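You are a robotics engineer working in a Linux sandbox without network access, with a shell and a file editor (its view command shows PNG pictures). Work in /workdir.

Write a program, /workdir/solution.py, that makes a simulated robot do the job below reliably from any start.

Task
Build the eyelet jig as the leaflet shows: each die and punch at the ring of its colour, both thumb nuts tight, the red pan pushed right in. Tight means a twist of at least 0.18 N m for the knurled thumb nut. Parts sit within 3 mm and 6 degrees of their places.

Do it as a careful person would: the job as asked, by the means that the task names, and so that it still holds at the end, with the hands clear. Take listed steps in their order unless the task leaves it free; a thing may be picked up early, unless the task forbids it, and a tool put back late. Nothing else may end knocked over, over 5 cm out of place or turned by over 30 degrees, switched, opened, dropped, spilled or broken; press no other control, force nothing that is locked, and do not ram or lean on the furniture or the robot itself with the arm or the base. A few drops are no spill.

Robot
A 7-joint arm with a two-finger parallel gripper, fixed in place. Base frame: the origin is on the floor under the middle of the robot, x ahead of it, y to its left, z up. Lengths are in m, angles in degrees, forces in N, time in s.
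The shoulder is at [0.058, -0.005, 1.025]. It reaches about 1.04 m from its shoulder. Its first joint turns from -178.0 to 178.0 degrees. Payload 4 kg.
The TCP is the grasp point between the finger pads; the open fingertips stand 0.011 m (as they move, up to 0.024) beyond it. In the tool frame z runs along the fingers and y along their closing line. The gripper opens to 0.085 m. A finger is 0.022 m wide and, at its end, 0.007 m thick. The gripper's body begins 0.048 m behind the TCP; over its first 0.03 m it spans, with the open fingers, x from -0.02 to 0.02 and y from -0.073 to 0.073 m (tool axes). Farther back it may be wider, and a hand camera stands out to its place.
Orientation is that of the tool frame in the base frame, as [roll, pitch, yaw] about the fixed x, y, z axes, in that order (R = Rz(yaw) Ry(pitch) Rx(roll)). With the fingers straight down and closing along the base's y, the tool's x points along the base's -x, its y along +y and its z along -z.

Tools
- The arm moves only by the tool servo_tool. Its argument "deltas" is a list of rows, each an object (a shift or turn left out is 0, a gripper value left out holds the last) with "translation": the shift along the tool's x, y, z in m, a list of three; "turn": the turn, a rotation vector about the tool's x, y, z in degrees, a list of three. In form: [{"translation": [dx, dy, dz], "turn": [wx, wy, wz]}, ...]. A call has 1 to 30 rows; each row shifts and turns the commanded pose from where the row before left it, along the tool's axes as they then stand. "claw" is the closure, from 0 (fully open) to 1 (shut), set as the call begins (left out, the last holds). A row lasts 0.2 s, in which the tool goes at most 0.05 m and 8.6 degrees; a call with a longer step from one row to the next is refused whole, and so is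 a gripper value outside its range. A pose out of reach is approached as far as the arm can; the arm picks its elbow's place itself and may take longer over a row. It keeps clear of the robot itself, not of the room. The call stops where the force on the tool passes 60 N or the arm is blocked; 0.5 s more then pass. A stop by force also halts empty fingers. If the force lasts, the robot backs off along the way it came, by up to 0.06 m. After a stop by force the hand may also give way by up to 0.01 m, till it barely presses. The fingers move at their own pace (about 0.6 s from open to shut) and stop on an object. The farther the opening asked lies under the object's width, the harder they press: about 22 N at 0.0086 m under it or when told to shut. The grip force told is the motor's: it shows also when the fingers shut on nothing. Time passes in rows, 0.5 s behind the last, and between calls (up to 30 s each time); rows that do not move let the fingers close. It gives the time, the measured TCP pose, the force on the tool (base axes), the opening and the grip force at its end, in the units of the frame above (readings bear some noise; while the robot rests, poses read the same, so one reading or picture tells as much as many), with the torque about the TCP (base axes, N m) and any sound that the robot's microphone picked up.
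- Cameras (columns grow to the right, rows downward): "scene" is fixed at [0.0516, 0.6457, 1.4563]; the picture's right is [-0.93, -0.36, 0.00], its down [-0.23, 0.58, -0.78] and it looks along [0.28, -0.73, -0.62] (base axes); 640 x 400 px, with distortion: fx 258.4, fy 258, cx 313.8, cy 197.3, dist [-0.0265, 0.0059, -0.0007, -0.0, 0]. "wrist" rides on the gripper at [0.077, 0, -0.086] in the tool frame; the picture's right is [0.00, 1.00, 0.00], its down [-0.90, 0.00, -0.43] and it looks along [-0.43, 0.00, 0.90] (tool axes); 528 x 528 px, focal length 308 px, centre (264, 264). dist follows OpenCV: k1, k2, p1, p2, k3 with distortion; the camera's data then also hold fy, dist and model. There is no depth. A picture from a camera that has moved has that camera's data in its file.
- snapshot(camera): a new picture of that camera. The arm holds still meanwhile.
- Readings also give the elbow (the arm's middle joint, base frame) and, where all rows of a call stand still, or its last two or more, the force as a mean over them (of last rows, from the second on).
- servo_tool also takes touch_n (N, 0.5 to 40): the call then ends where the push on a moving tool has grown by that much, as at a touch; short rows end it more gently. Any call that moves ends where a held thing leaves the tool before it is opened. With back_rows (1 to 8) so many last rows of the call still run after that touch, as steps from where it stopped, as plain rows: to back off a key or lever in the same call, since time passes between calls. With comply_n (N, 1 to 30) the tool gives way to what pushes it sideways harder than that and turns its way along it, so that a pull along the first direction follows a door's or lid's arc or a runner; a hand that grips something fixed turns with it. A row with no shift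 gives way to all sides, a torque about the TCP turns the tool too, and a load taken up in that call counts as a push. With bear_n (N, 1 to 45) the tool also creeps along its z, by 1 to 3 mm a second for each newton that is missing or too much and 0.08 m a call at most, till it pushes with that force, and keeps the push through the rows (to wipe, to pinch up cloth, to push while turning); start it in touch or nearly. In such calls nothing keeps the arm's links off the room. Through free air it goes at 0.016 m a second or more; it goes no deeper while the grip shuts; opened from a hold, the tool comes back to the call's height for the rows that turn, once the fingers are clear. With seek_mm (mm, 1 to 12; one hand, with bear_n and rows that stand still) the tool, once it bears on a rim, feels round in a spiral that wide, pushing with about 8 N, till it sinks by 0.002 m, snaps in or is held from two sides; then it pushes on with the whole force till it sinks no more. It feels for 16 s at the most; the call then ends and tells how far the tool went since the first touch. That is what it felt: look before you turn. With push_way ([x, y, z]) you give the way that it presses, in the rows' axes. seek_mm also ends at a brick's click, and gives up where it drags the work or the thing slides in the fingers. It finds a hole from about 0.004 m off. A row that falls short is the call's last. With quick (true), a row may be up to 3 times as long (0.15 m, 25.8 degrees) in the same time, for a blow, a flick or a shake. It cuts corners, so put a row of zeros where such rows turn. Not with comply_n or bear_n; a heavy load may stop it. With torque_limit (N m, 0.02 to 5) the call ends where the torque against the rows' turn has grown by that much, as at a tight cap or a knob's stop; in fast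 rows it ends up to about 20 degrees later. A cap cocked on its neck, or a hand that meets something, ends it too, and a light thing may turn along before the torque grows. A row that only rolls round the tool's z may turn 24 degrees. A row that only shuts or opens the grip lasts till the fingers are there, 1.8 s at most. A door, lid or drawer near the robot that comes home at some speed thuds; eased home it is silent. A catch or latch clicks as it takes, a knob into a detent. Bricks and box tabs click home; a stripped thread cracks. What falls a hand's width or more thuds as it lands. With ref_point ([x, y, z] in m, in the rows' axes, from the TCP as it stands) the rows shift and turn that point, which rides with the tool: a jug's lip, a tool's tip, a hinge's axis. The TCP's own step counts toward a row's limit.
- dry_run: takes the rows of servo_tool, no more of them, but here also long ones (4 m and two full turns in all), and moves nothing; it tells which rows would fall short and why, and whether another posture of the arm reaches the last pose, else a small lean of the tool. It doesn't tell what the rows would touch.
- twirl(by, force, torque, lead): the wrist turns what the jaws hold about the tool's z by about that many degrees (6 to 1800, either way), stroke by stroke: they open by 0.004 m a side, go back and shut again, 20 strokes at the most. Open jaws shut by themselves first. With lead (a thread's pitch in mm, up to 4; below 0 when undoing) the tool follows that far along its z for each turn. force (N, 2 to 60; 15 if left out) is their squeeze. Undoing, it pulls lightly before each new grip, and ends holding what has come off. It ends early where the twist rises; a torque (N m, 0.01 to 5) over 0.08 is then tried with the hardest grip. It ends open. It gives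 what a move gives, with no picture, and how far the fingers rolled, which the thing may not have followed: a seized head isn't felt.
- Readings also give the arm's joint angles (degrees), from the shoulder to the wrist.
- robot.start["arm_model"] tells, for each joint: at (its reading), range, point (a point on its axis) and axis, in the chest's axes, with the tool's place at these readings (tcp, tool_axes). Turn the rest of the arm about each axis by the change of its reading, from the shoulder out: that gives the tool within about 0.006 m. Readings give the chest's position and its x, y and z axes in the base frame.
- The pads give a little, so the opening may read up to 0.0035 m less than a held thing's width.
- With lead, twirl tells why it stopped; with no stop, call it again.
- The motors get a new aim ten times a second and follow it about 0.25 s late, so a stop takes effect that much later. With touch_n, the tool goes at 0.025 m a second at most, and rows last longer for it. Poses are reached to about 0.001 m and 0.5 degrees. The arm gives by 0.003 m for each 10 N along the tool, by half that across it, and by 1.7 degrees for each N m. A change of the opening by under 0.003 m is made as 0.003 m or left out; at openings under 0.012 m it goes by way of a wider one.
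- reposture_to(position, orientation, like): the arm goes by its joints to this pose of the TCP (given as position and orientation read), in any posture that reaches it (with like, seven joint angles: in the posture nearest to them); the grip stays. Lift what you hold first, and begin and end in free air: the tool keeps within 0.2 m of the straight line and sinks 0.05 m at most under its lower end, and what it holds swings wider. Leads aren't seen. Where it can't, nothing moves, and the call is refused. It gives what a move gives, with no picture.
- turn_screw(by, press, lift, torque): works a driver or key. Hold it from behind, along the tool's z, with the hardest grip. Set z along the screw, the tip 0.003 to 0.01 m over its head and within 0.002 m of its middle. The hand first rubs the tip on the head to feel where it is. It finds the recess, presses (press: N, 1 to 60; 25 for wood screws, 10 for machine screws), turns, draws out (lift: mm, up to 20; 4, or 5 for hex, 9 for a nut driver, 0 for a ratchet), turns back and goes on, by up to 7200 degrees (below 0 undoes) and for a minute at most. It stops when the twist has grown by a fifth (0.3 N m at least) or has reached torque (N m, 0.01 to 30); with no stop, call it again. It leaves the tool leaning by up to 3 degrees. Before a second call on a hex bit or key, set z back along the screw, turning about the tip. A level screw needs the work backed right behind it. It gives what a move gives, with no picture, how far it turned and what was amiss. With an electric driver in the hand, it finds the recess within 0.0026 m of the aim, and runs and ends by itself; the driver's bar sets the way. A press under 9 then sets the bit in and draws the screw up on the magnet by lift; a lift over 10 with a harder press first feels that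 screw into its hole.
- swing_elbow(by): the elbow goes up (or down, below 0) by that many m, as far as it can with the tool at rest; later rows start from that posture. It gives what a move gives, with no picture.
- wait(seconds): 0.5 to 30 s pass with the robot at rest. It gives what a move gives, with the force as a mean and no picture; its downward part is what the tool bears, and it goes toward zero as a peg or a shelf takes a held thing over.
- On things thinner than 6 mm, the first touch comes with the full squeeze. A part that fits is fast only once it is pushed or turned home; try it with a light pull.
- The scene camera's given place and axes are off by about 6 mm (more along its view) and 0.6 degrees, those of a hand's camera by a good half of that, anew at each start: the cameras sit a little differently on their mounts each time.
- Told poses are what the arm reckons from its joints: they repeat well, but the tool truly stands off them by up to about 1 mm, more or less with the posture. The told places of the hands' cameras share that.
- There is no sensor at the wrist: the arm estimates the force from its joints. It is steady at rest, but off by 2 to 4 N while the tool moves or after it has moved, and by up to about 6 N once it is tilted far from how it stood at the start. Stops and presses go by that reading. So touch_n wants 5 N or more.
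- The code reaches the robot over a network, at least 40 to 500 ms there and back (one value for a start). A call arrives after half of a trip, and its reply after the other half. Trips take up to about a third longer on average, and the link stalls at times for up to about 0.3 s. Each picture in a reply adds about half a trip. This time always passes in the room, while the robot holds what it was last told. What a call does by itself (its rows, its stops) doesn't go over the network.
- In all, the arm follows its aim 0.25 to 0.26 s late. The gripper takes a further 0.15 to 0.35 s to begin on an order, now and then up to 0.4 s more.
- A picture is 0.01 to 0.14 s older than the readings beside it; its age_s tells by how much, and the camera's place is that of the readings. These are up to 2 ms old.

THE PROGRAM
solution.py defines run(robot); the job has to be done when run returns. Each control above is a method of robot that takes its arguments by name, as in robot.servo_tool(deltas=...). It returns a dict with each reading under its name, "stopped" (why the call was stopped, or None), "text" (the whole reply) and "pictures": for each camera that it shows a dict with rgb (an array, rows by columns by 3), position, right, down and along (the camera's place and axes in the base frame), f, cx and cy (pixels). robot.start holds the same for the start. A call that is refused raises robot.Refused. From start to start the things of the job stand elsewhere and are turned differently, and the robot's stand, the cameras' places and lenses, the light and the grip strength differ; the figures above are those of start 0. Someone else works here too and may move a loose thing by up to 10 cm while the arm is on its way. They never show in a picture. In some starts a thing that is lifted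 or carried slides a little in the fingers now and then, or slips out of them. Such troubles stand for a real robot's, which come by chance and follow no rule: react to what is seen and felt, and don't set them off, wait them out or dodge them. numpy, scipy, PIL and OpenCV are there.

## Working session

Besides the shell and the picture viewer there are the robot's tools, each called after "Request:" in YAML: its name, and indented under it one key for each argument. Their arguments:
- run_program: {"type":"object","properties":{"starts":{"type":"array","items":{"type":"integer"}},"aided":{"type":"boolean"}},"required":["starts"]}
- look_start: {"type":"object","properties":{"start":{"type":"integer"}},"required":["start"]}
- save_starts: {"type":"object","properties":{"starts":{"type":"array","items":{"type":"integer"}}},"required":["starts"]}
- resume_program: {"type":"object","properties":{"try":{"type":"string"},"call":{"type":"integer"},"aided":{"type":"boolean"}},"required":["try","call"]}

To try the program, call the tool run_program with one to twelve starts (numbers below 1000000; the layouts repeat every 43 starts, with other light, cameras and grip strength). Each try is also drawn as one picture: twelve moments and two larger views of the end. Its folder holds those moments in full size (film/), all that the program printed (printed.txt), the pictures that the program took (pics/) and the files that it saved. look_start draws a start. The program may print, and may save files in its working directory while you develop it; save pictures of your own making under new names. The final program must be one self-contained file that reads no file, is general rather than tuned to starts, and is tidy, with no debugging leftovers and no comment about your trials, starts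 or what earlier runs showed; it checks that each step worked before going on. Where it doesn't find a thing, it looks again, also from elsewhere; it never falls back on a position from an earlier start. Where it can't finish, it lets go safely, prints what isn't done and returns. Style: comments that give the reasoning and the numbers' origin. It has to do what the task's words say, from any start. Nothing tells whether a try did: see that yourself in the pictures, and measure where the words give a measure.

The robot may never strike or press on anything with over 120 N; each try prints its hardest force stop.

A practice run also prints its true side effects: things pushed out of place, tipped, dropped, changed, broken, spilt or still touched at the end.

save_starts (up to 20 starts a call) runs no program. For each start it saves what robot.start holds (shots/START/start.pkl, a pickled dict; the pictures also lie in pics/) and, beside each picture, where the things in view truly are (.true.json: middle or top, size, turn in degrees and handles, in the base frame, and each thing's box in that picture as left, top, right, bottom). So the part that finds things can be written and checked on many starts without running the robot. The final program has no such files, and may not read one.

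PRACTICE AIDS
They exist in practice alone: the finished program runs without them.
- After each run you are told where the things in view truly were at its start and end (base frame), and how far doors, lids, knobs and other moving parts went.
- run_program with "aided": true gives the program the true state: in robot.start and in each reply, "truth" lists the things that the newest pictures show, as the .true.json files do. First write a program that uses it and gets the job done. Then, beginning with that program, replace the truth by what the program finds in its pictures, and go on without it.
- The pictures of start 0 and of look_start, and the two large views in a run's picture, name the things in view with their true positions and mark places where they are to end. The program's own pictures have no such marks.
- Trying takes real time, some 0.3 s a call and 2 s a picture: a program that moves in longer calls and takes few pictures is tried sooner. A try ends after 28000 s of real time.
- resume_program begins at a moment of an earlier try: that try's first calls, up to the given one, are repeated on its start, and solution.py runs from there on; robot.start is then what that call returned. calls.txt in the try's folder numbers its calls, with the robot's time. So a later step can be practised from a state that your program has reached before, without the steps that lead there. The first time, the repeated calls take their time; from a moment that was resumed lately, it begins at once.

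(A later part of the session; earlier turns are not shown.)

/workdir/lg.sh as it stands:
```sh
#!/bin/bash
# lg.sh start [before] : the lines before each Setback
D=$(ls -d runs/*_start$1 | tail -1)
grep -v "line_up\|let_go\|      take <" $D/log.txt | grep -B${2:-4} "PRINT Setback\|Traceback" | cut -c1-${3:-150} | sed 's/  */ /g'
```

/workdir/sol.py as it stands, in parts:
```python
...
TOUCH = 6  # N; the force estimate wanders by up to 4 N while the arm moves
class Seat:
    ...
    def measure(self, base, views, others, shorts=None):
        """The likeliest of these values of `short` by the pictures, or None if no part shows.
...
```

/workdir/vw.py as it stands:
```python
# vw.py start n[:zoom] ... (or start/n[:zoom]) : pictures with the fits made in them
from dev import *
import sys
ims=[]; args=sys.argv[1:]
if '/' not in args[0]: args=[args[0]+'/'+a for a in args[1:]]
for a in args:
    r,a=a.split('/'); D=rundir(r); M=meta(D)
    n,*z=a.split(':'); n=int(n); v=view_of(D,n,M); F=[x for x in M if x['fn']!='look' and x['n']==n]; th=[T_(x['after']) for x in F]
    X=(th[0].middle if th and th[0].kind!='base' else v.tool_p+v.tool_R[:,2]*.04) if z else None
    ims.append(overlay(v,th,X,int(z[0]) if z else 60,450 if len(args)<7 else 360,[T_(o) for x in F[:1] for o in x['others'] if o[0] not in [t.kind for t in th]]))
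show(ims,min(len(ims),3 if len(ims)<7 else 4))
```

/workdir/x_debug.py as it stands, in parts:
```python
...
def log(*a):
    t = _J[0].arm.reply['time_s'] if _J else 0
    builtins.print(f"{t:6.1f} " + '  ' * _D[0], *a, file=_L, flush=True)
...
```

Request:
run_program:
  starts: [43,48,47,64,67,69]
  aided: true

```text
start 43: the program ran to its end; ended at 610 s after 366 calls; force stops 0; side effects: none; picture: runs/020_start43/film.png
truly, at the start (base frame, m): eyelet jig base middle [0.746, 0.188, 0.787], turned 96.0 degrees; slug pan middle [0.614, 0.289, 0.747], turned 6.0 degrees; brass die middle [0.689, 0.312, 0.75], turned 2.0 degrees; brass punch middle [0.774, 0.428, 0.778], turned -90.0 degrees; black die middle [0.609, 0.378, 0.75], turned -79.0 degrees; black punch middle [0.753, 0.35, 0.773], turned 171.0 degrees; guide bridge middle [0.579, 0.06, 0.748], turned 141.0 degrees; spacer tube middle [0.639, 0.21, 0.755], turned 133.0 degrees; spacer tube middle [0.692, 0.056, 0.755], turned 166.0 degrees; knurled thumb nut middle [0.741, -0.002, 0.747], turned 2.0 degrees; knurled thumb nut middle [0.625, -0.065, 0.747], turned 160.0 degrees; red collar template middle [0.496, 0.579, 0.752], turned -65.0 degrees
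truly, at the end (base frame, m): eyelet jig base middle [0.666, 0.163, 0.787], turned 75.0 degrees; slug pan middle [0.614, 0.289, 0.747], turned 6.0 degrees; brass punch middle [0.774, 0.428, 0.778], turned -90.0 degrees; black die middle [0.558, 0.407, 0.75], turned -79.0 degrees; black punch middle [0.753, 0.35, 0.773], turned 171.0 degrees; guide bridge middle [0.579, 0.06, 0.748], turned 141.0 degrees; spacer tube middle [0.558, 0.166, 0.755], turned 132.0 degrees; red collar template middle [0.496, 0.579, 0.752], turned -65.0 degrees; large pocket template middle [0.577, 0.58, 0.752], turned 10.0 degrees; punch block middle [0.748, 0.403, 0.752], turned -90.0 degrees; small pocket template middle [0.657, 0.58, 0.752], turned -165.0 degrees; cuff template middle [0.737, 0.58, 0.752], turned -82.0 degrees
Setback: the pan can't be gripped
Setback: the pan can't be gripped
Setback: the pan can't be gripped
Setback: the pan can't be gripped
Setback: the pan can't be gripped
Setback: the pan can't be gripped
Setback: the pan can't be gripped
Setback: the pan can't be gripped
Setback: the pan can't be gripped
Not done: red pan, brass die, black die, steel spacer, steel spacer, steel bridge, steel nut, steel nut, brass punch, black punch
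cpu 49 t 610.3 looks 78 done 0

start 48: the program ran to its end; ended at 1004 s after 401 calls; force stops 0; side effects: none; picture: runs/020_start48/film.png
truly, at the start (base frame, m): eyelet jig base middle [0.66, 0.0, 0.787], turned -90.0 degrees; slug pan middle [0.508, 0.102, 0.747], turned -17.0 degrees; brass die middle [0.594, 0.128, 0.75], turned 115.0 degrees; brass punch middle [0.834, 0.19, 0.773], turned 40.0 degrees; black die middle [0.584, 0.288, 0.75], turned -134.0 degrees; black punch middle [0.713, 0.177, 0.773], turned -150.0 degrees; guide bridge middle [0.5, -0.101, 0.748], turned -93.0 degrees; spacer tube middle [0.576, -0.169, 0.755], turned -122.0 degrees; spacer tube middle [0.511, -0.234, 0.755], turned -83.0 degrees; knurled thumb nut middle [0.692, -0.13, 0.747], turned -134.0 degrees; knurled thumb nut middle [0.621, -0.161, 0.747], turned 109.0 degrees; punch block middle [0.624, 0.183, 0.752], turned -94.0 degrees; red collar template middle [0.446, 0.379, 0.752], turned -65.0 degrees; large pocket template middle [0.527, 0.38, 0.752], turned 10.0 degrees
truly, at the end (base frame, m): eyelet jig base middle [0.66, 0.0, 0.787], turned -90.0 degrees; slug pan middle [0.654, 0.0, 0.753], turned -90.0 degrees; brass die middle [0.672, 0.019, 0.775], turned 100.0 degrees; brass punch middle [0.671, 0.019, 0.819], turned 25.0 degrees; black die middle [0.672, -0.019, 0.775], turned -17.0 degrees; black punch middle [0.672, -0.019, 0.819], turned -166.0 degrees; guide bridge middle [0.671, 0.0, 0.814], turned -90.0 degrees; spacer tube middle [0.672, 0.066, 0.791], turned -109.0 degrees; spacer tube middle [0.672, -0.066, 0.791], turned -69.0 degrees; knurled thumb nut middle [0.672, 0.066, 0.829], turned -143.0 degrees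; knurled thumb nut middle [0.672, -0.066, 0.829], turned 99.0 degrees; eyelet jig leaflet middle [0.853, -0.057, 0.88], turned -89.0 degrees; punch block middle [0.624, 0.183, 0.752], turned -94.0 degrees; tension disc middle [0.653, -0.33, 0.761], turned 90.0 degrees; tension disc middle [0.549, -0.33, 0.761], turned 90.0 degrees; tension disc middle [0.705, -0.33, 0.761], turned 90.0 degrees
The jig is built.
cpu 41 t 1004.0 looks 60 done 10

start 47: the program ran to its end; ended at 1725 s after 1038 calls; force stops 0; side effects: ej black die on the floor; picture: runs/020_start47/film.png
truly, at the start (base frame, m): eyelet jig base middle [0.666, 0.138, 0.787], turned 131.0 degrees; slug pan middle [0.506, 0.251, 0.747], turned 18.0 degrees; brass die middle [0.534, 0.331, 0.75], turned 155.0 degrees; brass punch middle [0.682, 0.34, 0.778], turned -78.0 degrees; black die middle [0.538, 0.373, 0.75], turned -141.0 degrees; black punch middle [0.692, 0.291, 0.778], turned -78.0 degrees; guide bridge middle [0.509, 0.06, 0.748], turned 86.0 degrees; spacer tube middle [0.785, -0.093, 0.755], turned -26.0 degrees; spacer tube middle [0.634, 0.006, 0.755], turned -138.0 degrees; knurled thumb nut middle [0.558, -0.068, 0.747], turned 85.0 degrees; knurled thumb nut middle [0.714, -0.015, 0.747], turned 48.0 degrees; red collar template middle [0.446, 0.529, 0.752], turned -65.0 degrees; large pocket template middle [0.527, 0.53, 0.752], turned 10.0 degrees
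truly, at the end (base frame, m): eyelet jig base middle [0.642, 0.137, 0.787], turned 131.0 degrees; slug pan middle [0.646, 0.141, 0.753], turned 131.0 degrees; brass die middle [0.645, 0.115, 0.775], turned 56.0 degrees; brass punch middle [0.682, 0.34, 0.778], turned -78.0 degrees; black punch middle [0.692, 0.291, 0.778], turned -78.0 degrees; guide bridge middle [0.509, 0.06, 0.748], turned 86.0 degrees; spacer tube middle [0.785, -0.093, 0.755], turned -26.0 degrees; spacer tube middle [0.634, 0.006, 0.755], turned -138.0 degrees; knurled thumb nut middle [0.558, -0.068, 0.747], turned 85.0 degrees; knurled thumb nut middle [0.714, -0.015, 0.747], turned 48.0 degrees; tension disc middle [0.549, -0.18, 0.761], turned 90.0 degrees; tension disc middle [0.549, -0.23, 0.758], turned 90.0 degrees; tension disc middle [0.601, -0.18, 0.761], turned 90.0 degrees; tension disc middle [0.601, -0.23, 0.758], turned 90.0 degrees; tension disc middle [0.653, -0.18, 0.761], turned 90.0 degrees; disc peg board middle [0.627, -0.205, 0.753], turned -90.0 degrees
Setback: stopped in row 7: the held thing left the tool
Setback: stopped in row 9: the held thing left the tool
Setback: the brass die has turned in the fingers
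Setback: no die is to be seen
Setback: no die is to be seen
Setback: no die is to be seen
Setback: no die is to be seen
Setback: no die is to be seen
Setback: no die is to be seen
Setback: no die is to be seen
Setback: no die is to be seen
Setback: no die is to be seen
Not done: black die, steel spacer, steel spacer, steel bridge, steel nut, steel nut, brass punch, black punch
cpu 323 t 1724.9 looks 318 done 2

start 64: the program ran to its end; ended at 1438 s after 485 calls; force stops 0; side effects: none; picture: runs/020_start64/film.png
truly, at the start (base frame, m): eyelet jig base middle [0.732, 0.081, 0.787], turned 93.0 degrees; slug pan middle [0.569, 0.154, 0.747], turned -102.0 degrees; brass die middle [0.61, 0.197, 0.75], turned 169.0 degrees; brass punch middle [0.844, 0.281, 0.773], turned -179.0 degrees; black die middle [0.625, 0.25, 0.75], turned -20.0 degrees; black punch middle [0.748, 0.2, 0.778], turned -90.0 degrees; guide bridge middle [0.583, -0.028, 0.748], turned 110.0 degrees; spacer tube middle [0.721, -0.08, 0.755], turned 22.0 degrees; spacer tube middle [0.697, -0.23, 0.755], turned 84.0 degrees; knurled thumb nut middle [0.704, -0.149, 0.747], turned 160.0 degrees; knurled thumb nut middle [0.644, -0.153, 0.747], turned -157.0 degrees; red collar template middle [0.496, 0.429, 0.752], turned -65.0 degrees; large pocket template middle [0.577, 0.43, 0.752], turned 10.0 degrees
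truly, at the end (base frame, m): eyelet jig base middle [0.668, 0.058, 0.787], turned 133.0 degrees; slug pan middle [0.672, 0.063, 0.753], turned 133.0 degrees; brass die middle [0.673, 0.036, 0.775], turned 175.0 degrees; brass punch middle [0.673, 0.036, 0.819], turned 164.0 degrees; black die middle [0.647, 0.064, 0.775], turned -21.0 degrees; black punch middle [0.647, 0.063, 0.819], turned -91.0 degrees; guide bridge middle [0.66, 0.05, 0.814], turned 134.0 degrees; spacer tube middle [0.614, 0.098, 0.791], turned 50.0 degrees; knurled thumb nut middle [0.705, 0.002, 0.829], turned 145.0 degrees; knurled thumb nut middle [0.614, 0.098, 0.829], turned -159.0 degrees; punch block middle [0.722, 0.225, 0.752], turned -90.0 degrees; eyelet jig leaflet middle [0.891, 0.032, 0.88], turned -90.0 degrees; tension disc middle [0.599, -0.28, 0.761], turned 90.0 degrees; tension disc middle [0.703, -0.28, 0.761], turned 90.0 degrees; tension disc middle [0.755, -0.28, 0.761], turned 90.0 degrees; disc peg board middle [0.677, -0.305, 0.753], turned -90.0 degrees
Setback: the pan has turned in the fingers
The jig is built.
cpu 74 t 1436.9 looks 88 done 10

start 67: the program ran to its end; ended at 1059 s after 427 calls; force stops 0; side effects: none; picture: runs/020_start67/film.png
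truly, at the start (base frame, m): eyelet jig base middle [0.641, 0.131, 0.787], turned 86.0 degrees; slug pan middle [0.466, 0.208, 0.747], turned -13.0 degrees; brass die middle [0.527, 0.251, 0.75], turned -80.0 degrees; brass punch middle [0.687, 0.325, 0.773], turned 141.0 degrees; black die middle [0.521, 0.339, 0.75], turned -150.0 degrees; black punch middle [0.595, 0.255, 0.773], turned 149.0 degrees; guide bridge middle [0.481, -0.036, 0.748], turned -88.0 degrees; spacer tube middle [0.532, -0.043, 0.755], turned 94.0 degrees; spacer tube middle [0.466, 0.117, 0.755], turned 124.0 degrees; knurled thumb nut middle [0.661, -0.029, 0.747], turned -79.0 degrees; knurled thumb nut middle [0.605, -0.123, 0.747], turned -50.0 degrees; tension disc middle [0.499, -0.23, 0.758], turned 90.0 degrees; tension disc middle [0.551, -0.23, 0.758], turned 90.0 degrees; tension disc middle [0.499, -0.18, 0.761], turned 90.0 degrees; tension disc middle [0.551, -0.18, 0.761], turned 90.0 degrees; tension disc middle [0.603, -0.23, 0.758], turned 90.0 degrees
truly, at the end (base frame, m): eyelet jig base middle [0.559, 0.128, 0.787], turned 86.0 degrees; brass die middle [0.546, 0.11, 0.775], turned -84.0 degrees; brass punch middle [0.546, 0.109, 0.819], turned 122.0 degrees; black die middle [0.549, 0.148, 0.775], turned -169.0 degrees; black punch middle [0.548, 0.147, 0.819], turned 145.0 degrees; guide bridge middle [0.547, 0.128, 0.814], turned -94.0 degrees; spacer tube middle [0.543, 0.063, 0.791], turned 104.0 degrees; spacer tube middle [0.552, 0.194, 0.791], turned 136.0 degrees; knurled thumb nut middle [0.542, 0.063, 0.829], turned -94.0 degrees; knurled thumb nut middle [0.552, 0.194, 0.829], turned -39.0 degrees; punch block middle [0.632, 0.336, 0.752], turned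 -94.0 degrees; eyelet jig leaflet middle [0.805, 0.164, 0.88], turned -88.0 degrees; tension disc middle [0.499, -0.18, 0.761], turned 90.0 degrees; tension disc middle [0.551, -0.18, 0.761], turned 90.0 degrees; disc peg board middle [0.577, -0.205, 0.753], turned -90.0 degrees; tension disc middle [0.499, -0.23, 0.758], turned 90.0 degrees
The jig is built.
cpu 45 t 1059.0 looks 68 done 10

start 69: the program ran to its end; ended at 733 s after 411 calls; force stops 0; side effects: none; picture: runs/020_start69/film.png
truly, at the start (base frame, m): eyelet jig base middle [0.76, 0.0, 0.787], turned -90.0 degrees; slug pan middle [0.599, 0.075, 0.747], turned -30.0 degrees; brass die middle [0.693, 0.139, 0.75], turned 67.0 degrees; brass punch middle [0.891, 0.179, 0.773], turned 21.0 degrees; black die middle [0.692, 0.222, 0.763], turned -94.0 degrees; black punch middle [0.949, 0.15, 0.773], turned -155.0 degrees; guide bridge middle [0.643, -0.094, 0.748], turned -70.0 degrees; spacer tube middle [0.765, -0.131, 0.755], turned -13.0 degrees; spacer tube middle [0.658, -0.273, 0.755], turned -136.0 degrees; knurled thumb nut middle [0.613, -0.213, 0.747], turned 0.0 degrees; knurled thumb nut middle [0.685, -0.218, 0.747], turned -99.0 degrees; punch block middle [0.717, 0.196, 0.752], turned -94.0 degrees
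truly, at the end (base frame, m): eyelet jig base middle [0.695, -0.015, 0.787], turned -90.0 degrees; slug pan middle [0.69, -0.016, 0.753], turned -89.0 degrees; brass die middle [0.707, 0.004, 0.775], turned 53.0 degrees; brass punch middle [0.891, 0.179, 0.773], turned 21.0 degrees; black die middle [0.708, -0.034, 0.775], turned -124.0 degrees; black punch middle [0.949, 0.15, 0.773], turned -155.0 degrees; guide bridge middle [0.657, -0.153, 0.748], turned 165.0 degrees; spacer tube middle [0.707, 0.05, 0.791], turned -1.0 degrees; spacer tube middle [0.61, -0.296, 0.749], turned -57.0 degrees; knurled thumb nut middle [0.62, 0.111, 0.747], turned 30.0 degrees; knurled thumb nut middle [0.685, -0.218, 0.747], turned -99.0 degrees; punch block middle [0.717, 0.196, 0.752], turned -94.0 degrees; red collar template middle [0.546, 0.379, 0.752], turned -65.0 degrees; large pocket template middle [0.627, 0.38, 0.752], turned 10.0 degrees; small pocket template middle [0.707, 0.38, 0.752], turned -165.0 degrees
Setback: the fingers missed the bridge
Setback: stopped in row 5: the held thing left the tool
Setback: the spacer can't be gripped
Setback: the spacer can't be gripped
Setback: the spacer can't be gripped
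Setback: the spacer can't be gripped
Setback: the spacer can't be gripped
Setback: the spacer can't be gripped
Setback: the spacer can't be gripped
Setback: the spacer can't be gripped
Not done: steel spacer, steel bridge, steel nut, steel nut, brass punch, black punch
cpu 80 t 732.9 looks 96 done 4
```

```bash
cd /workdir; cat > ll.sh <<'EOF'
#!/bin/bash
# ll.sh start t0 t1 [width]: log between robot times
D=$(ls -d runs/*_start$1 | tail -1)
awk -v a=$2 -v b=$3 '$1>=a && $1<=b' $D/log.txt | grep -v "line_up\|let_go\|  take <\|   pick <\|  look [0-9]*$\|STEP\|look_round\|take_stock\|inspect\| drive \|measure.*None" | sed 's/  */ /g; s/ turn\[-*0. -*0. -*0.\]//; s/stopped in row [0-9]*: the force on.*/TOUCH/; s/\[ /[/g; s/ \]/]/g' | cut -c1-${4:-150}
EOF
chmod +x ll.sh; ./ll.sh 47 70 520
```

```text
 91.6 fit base 0.75 d[-0.4 0.5 0.]
 101.3 -> w74.9 f20.9 held[0.3 0. 29.3]
 121.4 ! [632.5 128.7 939.3] F [0.8, -1.0, -0.7] ['out of reach, approached as far as the arm can: row 1']
 127.4 ! [565.5 113. 927.2] F [-0.4, -0.5, 0.1] ['out of reach, approached as far as the arm can: row 1']
 128.2 ! [565.4 113.1 927.1] F [-0.4, -0.4, 0.1] ['out of reach, approached as far as the arm can: row 1']
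 129.1 ! [565.4 113.1 927.1] F [-0.3, -0.6, 0.1] ['out of reach, approached as far as the arm can: row 1']
 129.1 fit base 0.79 d[-0.5 -0.1 0.1] turn[-0. -0. -0.1]
 129.1 -> <base [632.9 129.2 739.8] y131 t0> <bridge [509. 59.9 739.8] y86 t0> <pan [503.5 263.5 739.8] y17 t0> <block [660.8 310.9 739.8] y12 t0> <br
 129.1 fit_in <pan [503.5 263.5 739.8] y17 t0> G(h-73 t0 held[-49. -0. 26.]) Goal<pan [636.9 132.6 746.] y131 t0> [red pan 0]
 135.0 fit pan 0.78 d[-0.4 -0.2 -0.] turn[0. 0. -0.]
 143.7 -> w12.1 f20.7 held[-48.4 -0. 26.6]
 152.7 fit_held pan 0.55 d[0.4 0. 0.3]
 165.2 ! [672.1 162.9 772.4] F [0.9, 0.8, 2.9] ['TOUCH
 165.2 -> True rel[0.2 1.3 0.3]
 168.7 fit base 0.82 d[-0.4 0.3 -0.] turn[0. -0. -0.1]
 168.7 measure [red pan 0] 0 a0.68 p0.97
 168.7 fit_in <black die [538.4 373.3 739.8] y0 t0> G(h-90 t0 held[0. 0. 36.7]) Goal<black die [620.4 143.2 764.8] y-4 t0> [black die 19]
 177.9 ! [538.5 373.1 829.7] F [-0.2, 0.1, 1.2] ['out of reach, approached as far as the arm can: row 1']
 179.0 fit black die 0.84 d[-0.1 0. 0.]
 188.2 -> w21.2 f20.2 held[-0.6 0. 36.9]
 191.7 ! [549.8 338.3 900.5] F [-1.8, 0.1, -0.5] ['heard: thud, thud', 'stopped in row 7: the held thing left the tool; the commanded pose is now the 
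 191.7 PRINT Setback: stopped in row 7: the held thing left the tool
 191.7 recover
 192.5 ! [549.8 338.3 900.1] F [-1.4, 0.0, -0.6] ['heard: thud']
 206.5 ! [549.7 339.1 940.4] F [-0.3, -0.7, -1.6] ['out of reach, approached as far as the arm can: row 1']
 212.6 ! [493.7 299.3 927.6] F [-1.7, 0.5, 0.8] ['out of reach, approached as far as the arm can: row 1']
 214.1 ! [493.6 299. 927.6] F [-1.6, 0.4, 0.3] ['out of reach, approached as far as the arm can: row 1']
 214.1 -> <base [632.8 128.7 739.8] y131 t0> <bridge [509. 59.9 739.8] y86 t0> <block [660.8 310.9 739.8] y12 t0> <spacer [634.2 5.3 739.8] y0 t0> <bl
 214.1 survey
 233.6 ! [510.5 -135.3 963.8] F [-0.3, 0.2, 1.2] ['out of reach, approached as far as the arm can: row 1']
 235.0 ! [510.5 -135.5 963.7] F [-0.4, 0.6, 0.7] ['out of reach, approached as far as the arm can: row 1']
 235.8 ! [510.5 -135.3 963.6] F [-0.2, 0.4, 0.8] ['out of reach, approached as far as the arm can: row 1']
 239.3 ! [484.4 -132.5 962.5] F [-0.9, -0.8, -0.8] ['out of reach, approached as far as the arm can: row 1']
 240.1 ! [484.4 -132.5 962.4] F [-0.9, -0.7, -0.7] ['out of reach, approached as far as the arm can: row 1']
 241.0 ! [484.4 -132.5 962.5] F [-0.9, -0.8, -0.8] ['out of reach, approached as far as the arm can: row 1']
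 243.6 ! [482.2 -9.6 962.2] F [0.0, -0.6, 0.8] ['out of reach, approached as far as the arm can: row 1']
 244.5 ! [482.2 -9.6 962.1] F [0.0, -0.6, 0.8] ['out of reach, approached as far as the arm can: row 1']
 245.3 ! [482.2 -9.6 962.2] F [0.1, -0.6, 0.8] ['out of reach, approached as far as the arm can: row 1']
 250.8 fit base 0.79 d[-0.2 -0.4 0.1] turn[-0. 0. 0.1]
 250.8 -> <base [633. 129.1 739.8] y131 t0> <bridge [508.9 59.9 739.8] y86 t0> <block [661.3 310.1 739.8] y12 t0> <nut [558.6 -68.4 739.8] y0 t0> <bra
 280.4 ! [471.3 -148.6 969.9] F [1.4, -0.4, -0.1] ['out of reach, approached as far as the arm can: row 1']
 287.1 ! [472.4 270.9 970.6] F [-0.7, -0.5, -0.4] ['out of reach, approached as far as the arm can: row 1']
 289.1 fit base 0.80 d[0.1 -0.1 -0.]
 289.1 -> <base [632.9 129.1 739.8] y131 t0> <bridge [508.9 60.1 739.8] y86 t0> <block [661.1 310.3 739.8] y12 t0> <brass die [534.4 331.3 739.8] y1 t
 289.1 -> [brass die -19]
 289.1 fit_in <brass die [534.4 331.3 739.8] y1 t0> G(h-90 t0 held[0. 0. 36.7]) Goal<brass die [645.2 114.7 764.8] y-4 t0> [brass die -19]
 312.5 ! [517. 353.7 869.4] F [-1.3, -0.3, 0.0] ['out of reach, approached as far as the arm can: row 1']
 317.4 ! [532.9 332.2 832.3] F [0.3, -1.0, -0.4] ['out of reach, approached as far as the arm can: row 1']
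 318.8 fit brass die 0.84 d[0.1 0.1 -0.]
 327.0 -> w22.0 f20.8 held[-0.3 0. 36.2]
 330.8 ! [585.6 231.7 900.4] F [-0.5, -1.3, 0.2] ['heard: thud', 'stopped in row 9: the held thing left the tool; the commanded pose is now the measur
 330.8 PRINT Setback: stopped in row 9: the held thing left the tool
 330.8 recover
 345.1 ! [585.5 231.9 939.9] F [-1.0, -0.1, -0.7] ['out of reach, approached as far as the arm can: row 1']
 351.2 ! [523.1 203.8 927.5] F [-1.5, -0.4, -0.4] ['out of reach, approached as far as the arm can: row 1']
 352.5 ! [523.1 203.8 927.6] F [-1.2, 0.1, -0.7] ['out of reach, approached as far as the arm can: row 1']
 352.5 fit base 0.79 d[-0.1 0.1 0.1] turn[0. -0. 0.]
 352.5 -> <base [633.1 129.1 739.8] y130 t0> <bridge [508.9 60.1 739.8] y86 t0> <block [661.1 310.3 739.8] y12 t0> <nut [558.6 -68.4 739.8] y0 t0> <bl
 352.5 survey
 373.2 ! [511.9 -135. 963.9] F [-0.8, 0.9, -0.6] ['out of reach, approached as far as the arm can: row 1']
 374.1 ! [511.8 -134.9 963.7] F [-0.7, 1.0, -0.8] ['out of reach, approached as far as the arm can: row 1']
 375.0 ! [511.8 -134.9 963.7] F [-0.6, 0.9, -0.6] ['out of reach, approached as far as the arm can: row 1']
 378.4 ! [485.8 -132.1 963.] F [0.5, 1.2, 0.9] ['out of reach, approached as far as the arm can: row 1']
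 379.3 ! [485.8 -132.1 963.] F [0.6, 1.0, 1.1] ['out of reach, approached as far as the arm can: row 1']
 380.2 ! [485.8 -132.1 963.] F [0.5, 1.1, 1.0] ['out of reach, approached as far as the arm can: row 1']
 383.6 ! [483.5 -10.1 962.6] F [-0.4, 0.3, -0.1] ['out of reach, approached as far as the arm can: row 1']
 384.5 ! [483.5 -10.1 962.5] F [-0.3, 0.2, -0.1] ['out of reach, approached as far as the arm can: row 1']
 385.3 ! [483.5 -10.1 962.5] F [-0.5, 0.4, -0.1] ['out of reach, approached as far as the arm can: row 1']
 390.6 fit base 0.80 d[-0.1 -0. 0.] turn[0. -0. -0.1]
 390.6 -> <base [633. 129.2 739.8] y131 t0> <bridge [509. 60. 739.8] y86 t0> <block [661.3 310.1 739.8] y12 t0> <nut [558.7 -68.3 739.8] y0 t0> <space
 411.0 ! [637.8 -129.1 949.5] F [-0.9, -0.4, -0.1] ['out of reach, approached as far as the arm can: row 1']
 411.9 ! [637.8 -129.1 949.6] F [-0.9, -0.4, -0.2] ['out of reach, approached as far as the arm can: row 1']
 412.7 ! [637.8 -129.1 949.5] F [-0.9, -0.4, -0.2] ['out of reach, approached as far as the arm can: row 1']
 425.4 ! [473.3 -10.9 970.8] F [-1.1, -0.6, 0.7] ['out of reach, approached as far as the arm can: row 1']
 426.3 ! [473.3 -10.9 970.9] F [-1.0, -0.7, 0.7] ['out of reach, approached as far as the arm can: row 1']
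 427.1 ! [473.3 -10.9 970.9] F [-1.2, -0.6, 0.7] ['out of reach, approached as far as the arm can: row 1']
 430.2 ! [473.4 129.7 970.6] F [-0.3, -0.9, -0.3] ['out of reach, approached as far as the arm can: row 1']
 433.4 ! [473.4 269.4 970.4] F [-0.6, -0.9, 0.4] ['out of reach, approached as far as the arm can: row 1']
 435.1 fit base 0.80 d[0. -0.3 0.]
 435.1 -> <base [632.8 129. 739.8] y131 t0> <bridge [509. 60.1 739.8] y86 t0> <block [661.1 310. 739.8] y12 t0> <nut [558.7 -68.3 739.8] y0 t0> <black
 435.1 -> [brass die -19]
 435.1 fit_in <brass die [555.3 285.9 746.1] y-76 t70> G(h14 t10 held[22.7 -0. 28.9]) Goal<brass die [645.2 114.6 764.8] y146 t0> [brass die -19]
 456.9 ! [520.3 276.5 825.6] F [-0.5, -0.8, 0.2] ['out of reach, approached as far as the arm can: row 1']
 458.3 fit brass die 0.65 d[-0.1 0.1 -0.] turn[0.1 0. -0.6]
 466.2 -> w21.6 f20.8 held[22.6 -0. 28.5]
 479.6 fit_held brass die 0.68 d[-1.1 -0.2 1.8] turn[-0. -3. -0.]
 479.6 fit base 0.81 d[0.3 0.1 -0.6]
 479.6 PRINT Setback: the brass die has turned in the fingers
 479.6 recover
 487.9 ! [645.7 113.9 938.2] F [-1.0, -1.6, -1.7] ['out of reach, approached as far as the arm can: row 1']
 489.2 ! [645.7 113.9 938.4] F [-1.2, -0.6, -1.3] ['out of reach, approached as far as the arm can: row 1']
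 500.4 ! [645.6 114.2 938.3] F [-1.5, -1.8, -2.3] ['out of reach, approached as far as the arm can: row 1']
 501.8 ! [645.6 114.2 938.1] F [-1.5, -1.8, -2.3] ['out of reach, approached as far as the arm can: row 1']
 503.1 ! [645.6 114.2 938.2] F [-1.6, -1.6, -2.3] ['out of reach, approached as far as the arm can: row 1']
 510.2 ! [578.4 101.7 926.6] F [-1.8, 0.1, -0.8] ['out of reach, approached as far as the arm can: row 1']
 511.5 ! [578.5 101.7 926.6] F [-1.4, 0.0, -1.6] ['out of reach, approached as far as the arm can: row 1']
 511.5 fit base 0.80 d[0.2 0.8 0.2] turn[0. -0. 0.1]
 511.5 -> <base [632.8 129.3 739.8] y130 t0> <bridge [509. 60.1 739.8] y86 t0> <block [661.1 310. 739.8] y12 t0> <nut [558.7 -68.3 739.8] y0 t0> <blac
 511.5 survey
```

```bash
cd /workdir && sed -i 's/\\|measure.\*None"/\\|measure.*None\\|approached as far"/' ll.sh; ./ll.sh 69 70 420 140 | grep -v "^ [0-9.]* -> w\|fit base 0.[6-9]"; echo; ./ll.sh 43 70 300 140 | grep -v "^ [0-9.]* -> w\|fit base 0.[6-9]"
```

```text
 123.9 -> <base [773. 0.3 741.6] y-90 t0> <bridge [644.5 -93.9 741.6] y110 t0> <pan [606. 85.4 741.6] y-30 t0> <block [718.8 196.5 741.6] y8
 123.9 -> [brass die -19]
 123.9 put_aside <bridge [644.5 -93.9 741.6] y110 t0> .
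 145.3 fit bridge 0.94 d[0.1 0.5 -0.]
 155.2 PRINT Setback: the fingers missed the bridge
 155.2 recover
 182.6 -> <base [773.5 0.3 741.6] y-90 t0> <pan [606. 85.4 741.6] y-30 t0> <block [718.8 196.5 741.6] y86 t0> <black die [693.3 222.4 754.6]
 182.6 survey
 219.9 -> <base [773.1 0.3 741.6] y-90 t0> <bridge [673.2 -35.6 741.6] y112 t0> <pan [605.9 86. 741.6] y-30 t0> <block [718.2 196.4 741.6] y
 219.9 -> [brass die -19]
 219.9 put_aside <bridge [673.2 -35.6 741.6] y112 t0> .
 248.6 fit bridge 0.94 d[0. 0.2 0.] turn[-0. -0. 0.1]
 258.6 put_down Goal<bridge [657.8 -152.2 741.6] y-15 t0>
 266.6 fit_held bridge 0.83 d[-0.2 0.2 0.1]
 274.2 ! [658.2 -152.6 767.7] F [0.1, -0.8, 1.5] ['TOUCH
 278.2 fit bridge 0.94 d[0.1 -0.1 0.] turn[0. 0. 0.1]
 278.2 slide <base [703.2 -20. 741.6] y-90 t0> G(h-90 t0 held[0. 0. 29.7])
 327.9 -> <base [708.4 -15.2 741.6] y-90 t0> <pan [605.9 86. 741.6] y-30 t0> <block [718.2 196.4 741.6] y86 t0> <black die [693.5 222.5 754.
 327.9 fit_in <pan [605.9 86. 741.6] y-30 t0> G(h60 t0 held[49. 0. 26.]) Goal<pan [703.2 -15.2 747.8] y-90 t0> [red pan 0]
 334.4 fit pan 0.86 d[0.7 0.4 0.] turn[0. 0. -0.2]
 348.6 fit_held pan 0.83 d[0.6 -0.1 -0.1]
 360.9 ! [655.3 -16.6 773.3] F [-1.4, -0.9, 1.8] ['TOUCH
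 360.9 -> True rel[-0.4 1.2 1.2]
 364.6 fit_in <black die [693.5 222.5 754.6] y-0 t0> G(h-90 t0 held[0. 0. 36.7]) Goal<black die [708.1 -34.5 766.6] y-30 t0> [black die 19]
 373.9 fit black die 0.86 d[-0.2 0.2 -0.]
 389.4 fit_held black die 0.58 d[-0. 0.3 -0.]
 395.9 ! [708.2 -34.1 803.8] F [-0.5, -1.0, 0.9] ['TOUCH
 395.9 -> True rel[-0.3 0. 0.1]
 399.7 measure [black die 19] 0 a0.69 p0.96
 399.7 fit_in <brass die [694. 139.3 741.6] y1 t0> G(h90 t0 held[4. -0. 36.7]) Goal<brass die [708. 4.3 766.6] y-15 t0> [brass die -19]
 416.6 fit brass die 0.78 d[-0.2 -0.1 -0.]

 71.2 fit_mount . .
 71.2 -> <base [734. 184.7 739.5] y96 t0> [2.7 1.2 0.9] [0.1 -0.3 0.1]
 71.2 survey .
 71.2 -> <base [733.9 184.7 739.5] y96 t0> <bridge [578.5 58.5 739.5] y141 t0> <pan [612.7 299.5 739.5] y6 t0> <block [747.6 402.2 739.5] y1
 71.2 -> [brass die -19]
 71.2 put_aside <spacer [639.1 208.5 739.5] y0 t0> .
 104.5 fit spacer 0.84 d[-0.3 -0.3 0.]
 113.6 put_down Goal<spacer [557.9 212.7 739.5] y0 t0>
 114.9 fit_held spacer 0.70 d[-0.2 -0.1 0.3]
 120.9 ! [557.4 212.9 768.] F [-0.3, 0.2, -0.4] ['TOUCH
 124.4 fit spacer 0.84 d[0.4 -0.1 -0.]
 124.4 slide <base [654. 164.7 739.5] y76 t0> G(h96 t0 held[0. 0. 29.7])
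 182.7 -> <base [659.4 165.4 739.5] y75 t0> <bridge [578.5 58.5 739.5] y141 t0> <pan [612.7 299.5 739.5] y6 t0> <block [747.6 402.2 739.5] y
 182.7 slide <base [649.4 165.4 739.5] y75 t0> G(h75 t0 held[0. 0. 29.7])
 232.6 -> <base [653.7 165. 739.5] y75 t0> <bridge [578.5 58.5 739.5] y141 t0> <pan [612.7 299.5 739.5] y6 t0> <block [747.6 402.2 739.5] y1
 232.6 put_aside <pan [612.7 299.5 739.5] y6 t0>
 232.6 clear_round <pan [612.7 299.5 739.5] y6 t0> .
 232.6 put_aside <black die [608.9 377. 739.5] y0 t0> .
 238.1 fit black die 0.85 d[0.3 -0.5 0.]
 247.3 put_down Goal<black die [557.9 404.7 739.5] y0 t0>
 248.5 fit_held black die 0.70 d[-0.7 -0.4 0.3]
 260.0 fit black die 0.85 d[0.4 0.2 0.]
 260.0 put_aside <pan [612.7 299.5 739.5] y6 t0>
 260.0 clear_round <pan [612.7 299.5 739.5] y6 t0> .
 260.0 put_aside <brass die [688.8 310.9 739.5] y1 t0> .
 266.9 fit brass die 0.83 d[0.3 0.4 -0.]
 278.4 put_down Goal<brass die [558. -27.3 739.5] y75 t0>
 283.3 fit_held brass die 0.72 d[0.3 0.5 0.2]
 290.0 ! [558.4 -27.9 764.8] F [0.1, 0.1, -0.8] ['TOUCH
 293.4 fit brass die 0.85 d[0.1 -0.2 0.]
 293.4 put_aside <pan [612.7 299.5 739.5] y6 t0>
 293.4 clear_round <pan [612.7 299.5 739.5] y6 t0> .
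 293.4 put_aside <spacer [557.6 212.4 739.5] y0 t0> .
```

```bash
cd /workdir && ./ll.sh 69 420 560 170 | grep -v "^ [0-9.]* -> w\|fit base 0.[6-9]" | head -24; grep -o "<spacer \[6[01][^>]*>" runs/020_start69/log.txt | tail -1; echo; ./lg.sh 64 5; awk '$1>140 && $1<160' runs/020_start43/moves.txt | cut -c1-110; python3 vw.py 64/$(./lg.sh 64 5 | grep " look " | tail -1 | awk '{print $3}'):110 69/$(grep " look [0-9]" runs/020_start69/log.txt | awk '$1>490' | head -2 | tail -1 | awk '{print $3}')
```

```text
 427.1 fit_held brass die 0.73 d[0.3 0.4 -0.3]
 431.9 ! [706.5 -0.2 803.1] F [0.4, -1.4, 0.5] ['TOUCH
 431.9 -> True rel[-0.2 -0.2 0.3]
 435.6 measure [brass die -19] 0 a0.74 p0.96
 435.6 fit_in <spacer [766.2 -131.2 741.6] y0 t0> G(h-90 t0 held[0. 0. 28.8]) Goal<spacer [708. 50.3 777.6] y15 t0> [steel spacer -66]
 452.1 fit spacer 0.81 d[0. 0.2 -0.]
 466.5 fit_held spacer 0.72 d[0. 0.2 0.2]
 476.0 -> True rel[0.5 -0. 0.4]
 479.7 measure [steel spacer -66] 0 a0.67 p0.46
 479.7 fit_in <spacer [658.6 -273.3 741.6] y0 t0> G(h-90 t0 held[0. 0. 28.8]) Goal<spacer [708.3 -81.2 777.6] y45 t0> [steel spacer 66]
 485.1 fit spacer 0.83 d[0.4 0.1 -0.]
 497.3 ! [659.1 -270.3 902.2] F [-0.2, -2.0, 0.7] ['stopped in row 5: the held thing left the tool; the commanded pose is now the measured one']
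 497.3 PRINT Setback: stopped in row 5: the held thing left the tool
 497.3 recover
 521.7 -> <base [707.9 -15.2 741.6] y-90 t0> <block [718.2 196.4 741.6] y86 t0> <brass punch [892.5 179. 741.6] y-0 t0> <black punch [951. 149.9 741.6] y0 t0> <bridge [65
 521.7 put_aside <spacer [598.9 -304.4 750.8] y123 t89>
 521.7 clear_round <spacer [598.9 -304.4 750.8] y123 t89> .
 521.7 put_aside <nut [614. -212.8 741.6] y0 t0> .
 537.9 fit nut 0.66 d[0. 0.1 -0.]
 546.8 put_down Goal<nut [620.6 111.6 741.6] y30 t0>
 549.8 fit_held nut 0.65 d[-0.1 0.1 0.3]
 557.4 ! [620.6 111.9 767.7] F [1.4, -0.1, 1.9] ['TOUCH

 322.9 look 41
 322.9 fit pan 0.72 d[-0.8 0.1 0. ] turn[0. 0. 0.4]
 334.0 -> w11.9 f43.1 held[-48.6 0. 25.9]
 345.6 look 42
 345.6 fit_held pan 0.59 d[ 3.9 -0. -24.5] turn[ -0. -30.5 0. ]
 345.6 PRINT Setback: the pan has turned in the fingers
140.7 #74 follow [734.3 183.4 808.2] F [0.7, 0.5, -0.7] T [-0.06, 0.09, -0.2] w 0.0848 q [11.7, 69.2, -14.8, 3
141.6 #75 trim [733.6 184.9 806.4] F [0.8, 0.1, -0.1] T [0.02, 0.09, -0.24] w 0.0848 q [11.8, 69.3, -14.8, 32.
142.4 #76 trim [733.6 184.4 807.5] F [0.7, 1.2, 0.3] T [-0.11, 0.05, -0.25] w 0.0848 q [11.5, 69.3, -15.0, 32.
143.2 #77 trim [733.1 184.1 808.7] F [-0.2, -0.3, -1.0] T [-0.06, -0.01, -0.25] w 0.0848 q [11.6, 68.7, -14.9,
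145.8 #78 follow [733.3 184.1 768.7] F [-1.0, 0.5, 0.1] T [0.02, -0.25, 0.0] w 0.0848 q [11.4, 71.2, -14.7, 35
146.7 #79 trim [734.3 184.6 770. ] F [-0.9, -0.5, -0.9] T [0.13, -0.05, 0.0] w 0.0848 q [11.5, 71.3, -14.7, 35
147.5 #80 trim [734.3 184.7 768.8] F [-0.5, 0.0, 0.1] T [0.05, -0.01, 0.08] w 0.0848 q [11.5, 71.3, -14.7, 35.
148.5 #81 trim [733.5 184.  769.8] F [1.4, 0.3, -0.1] T [-0.04, 0.31, 0.05] w 0.0848 q [11.4, 71.1, -14.7, 35.
150.4 #82 grip [734.2 184.3 768.9] F [5.8, 1.7, -0.6] T [-0.06, 0.28, 0.02] w 0.0748 q [11.5, 71.5, -14.6, 34.
153.7 #83 follow [659.  164.3 769.1] F [10.7, 0.5, -1.8] T [0.33, -0.22, 0.06] w 0.0748 q [10.7, 58.3, -9.8, 6
155.3 #84 grip [658.9 164.2 769.1] F [-0.2, 0.0, 0.0] T [0.09, -0.01, -0.14] w 0.0848 q [10.6, 58.4, -9.8, 64.
156.9 #85 follow [654.1 164.9 809.3] F [0.4, -0.2, -2.1] T [-0.03, 0.17, -0.12] w 0.0848 q [10.5, 54.8, -10.3,
157.8 #86 follow [653.9 164.8 823.5] F [0.4, 1.1, -1.7] T [-0.08, 0.1, -0.04] w 0.0848 q [10.5, 53.8, -10.5, 6
158.6 #87 grip [653.6 164.6 823.9] F [-0.7, 0.3, -1.9] T [-0.04, -0.1, 0.03] w 0.0848 q [10.4, 53.7, -10.5, 64
```

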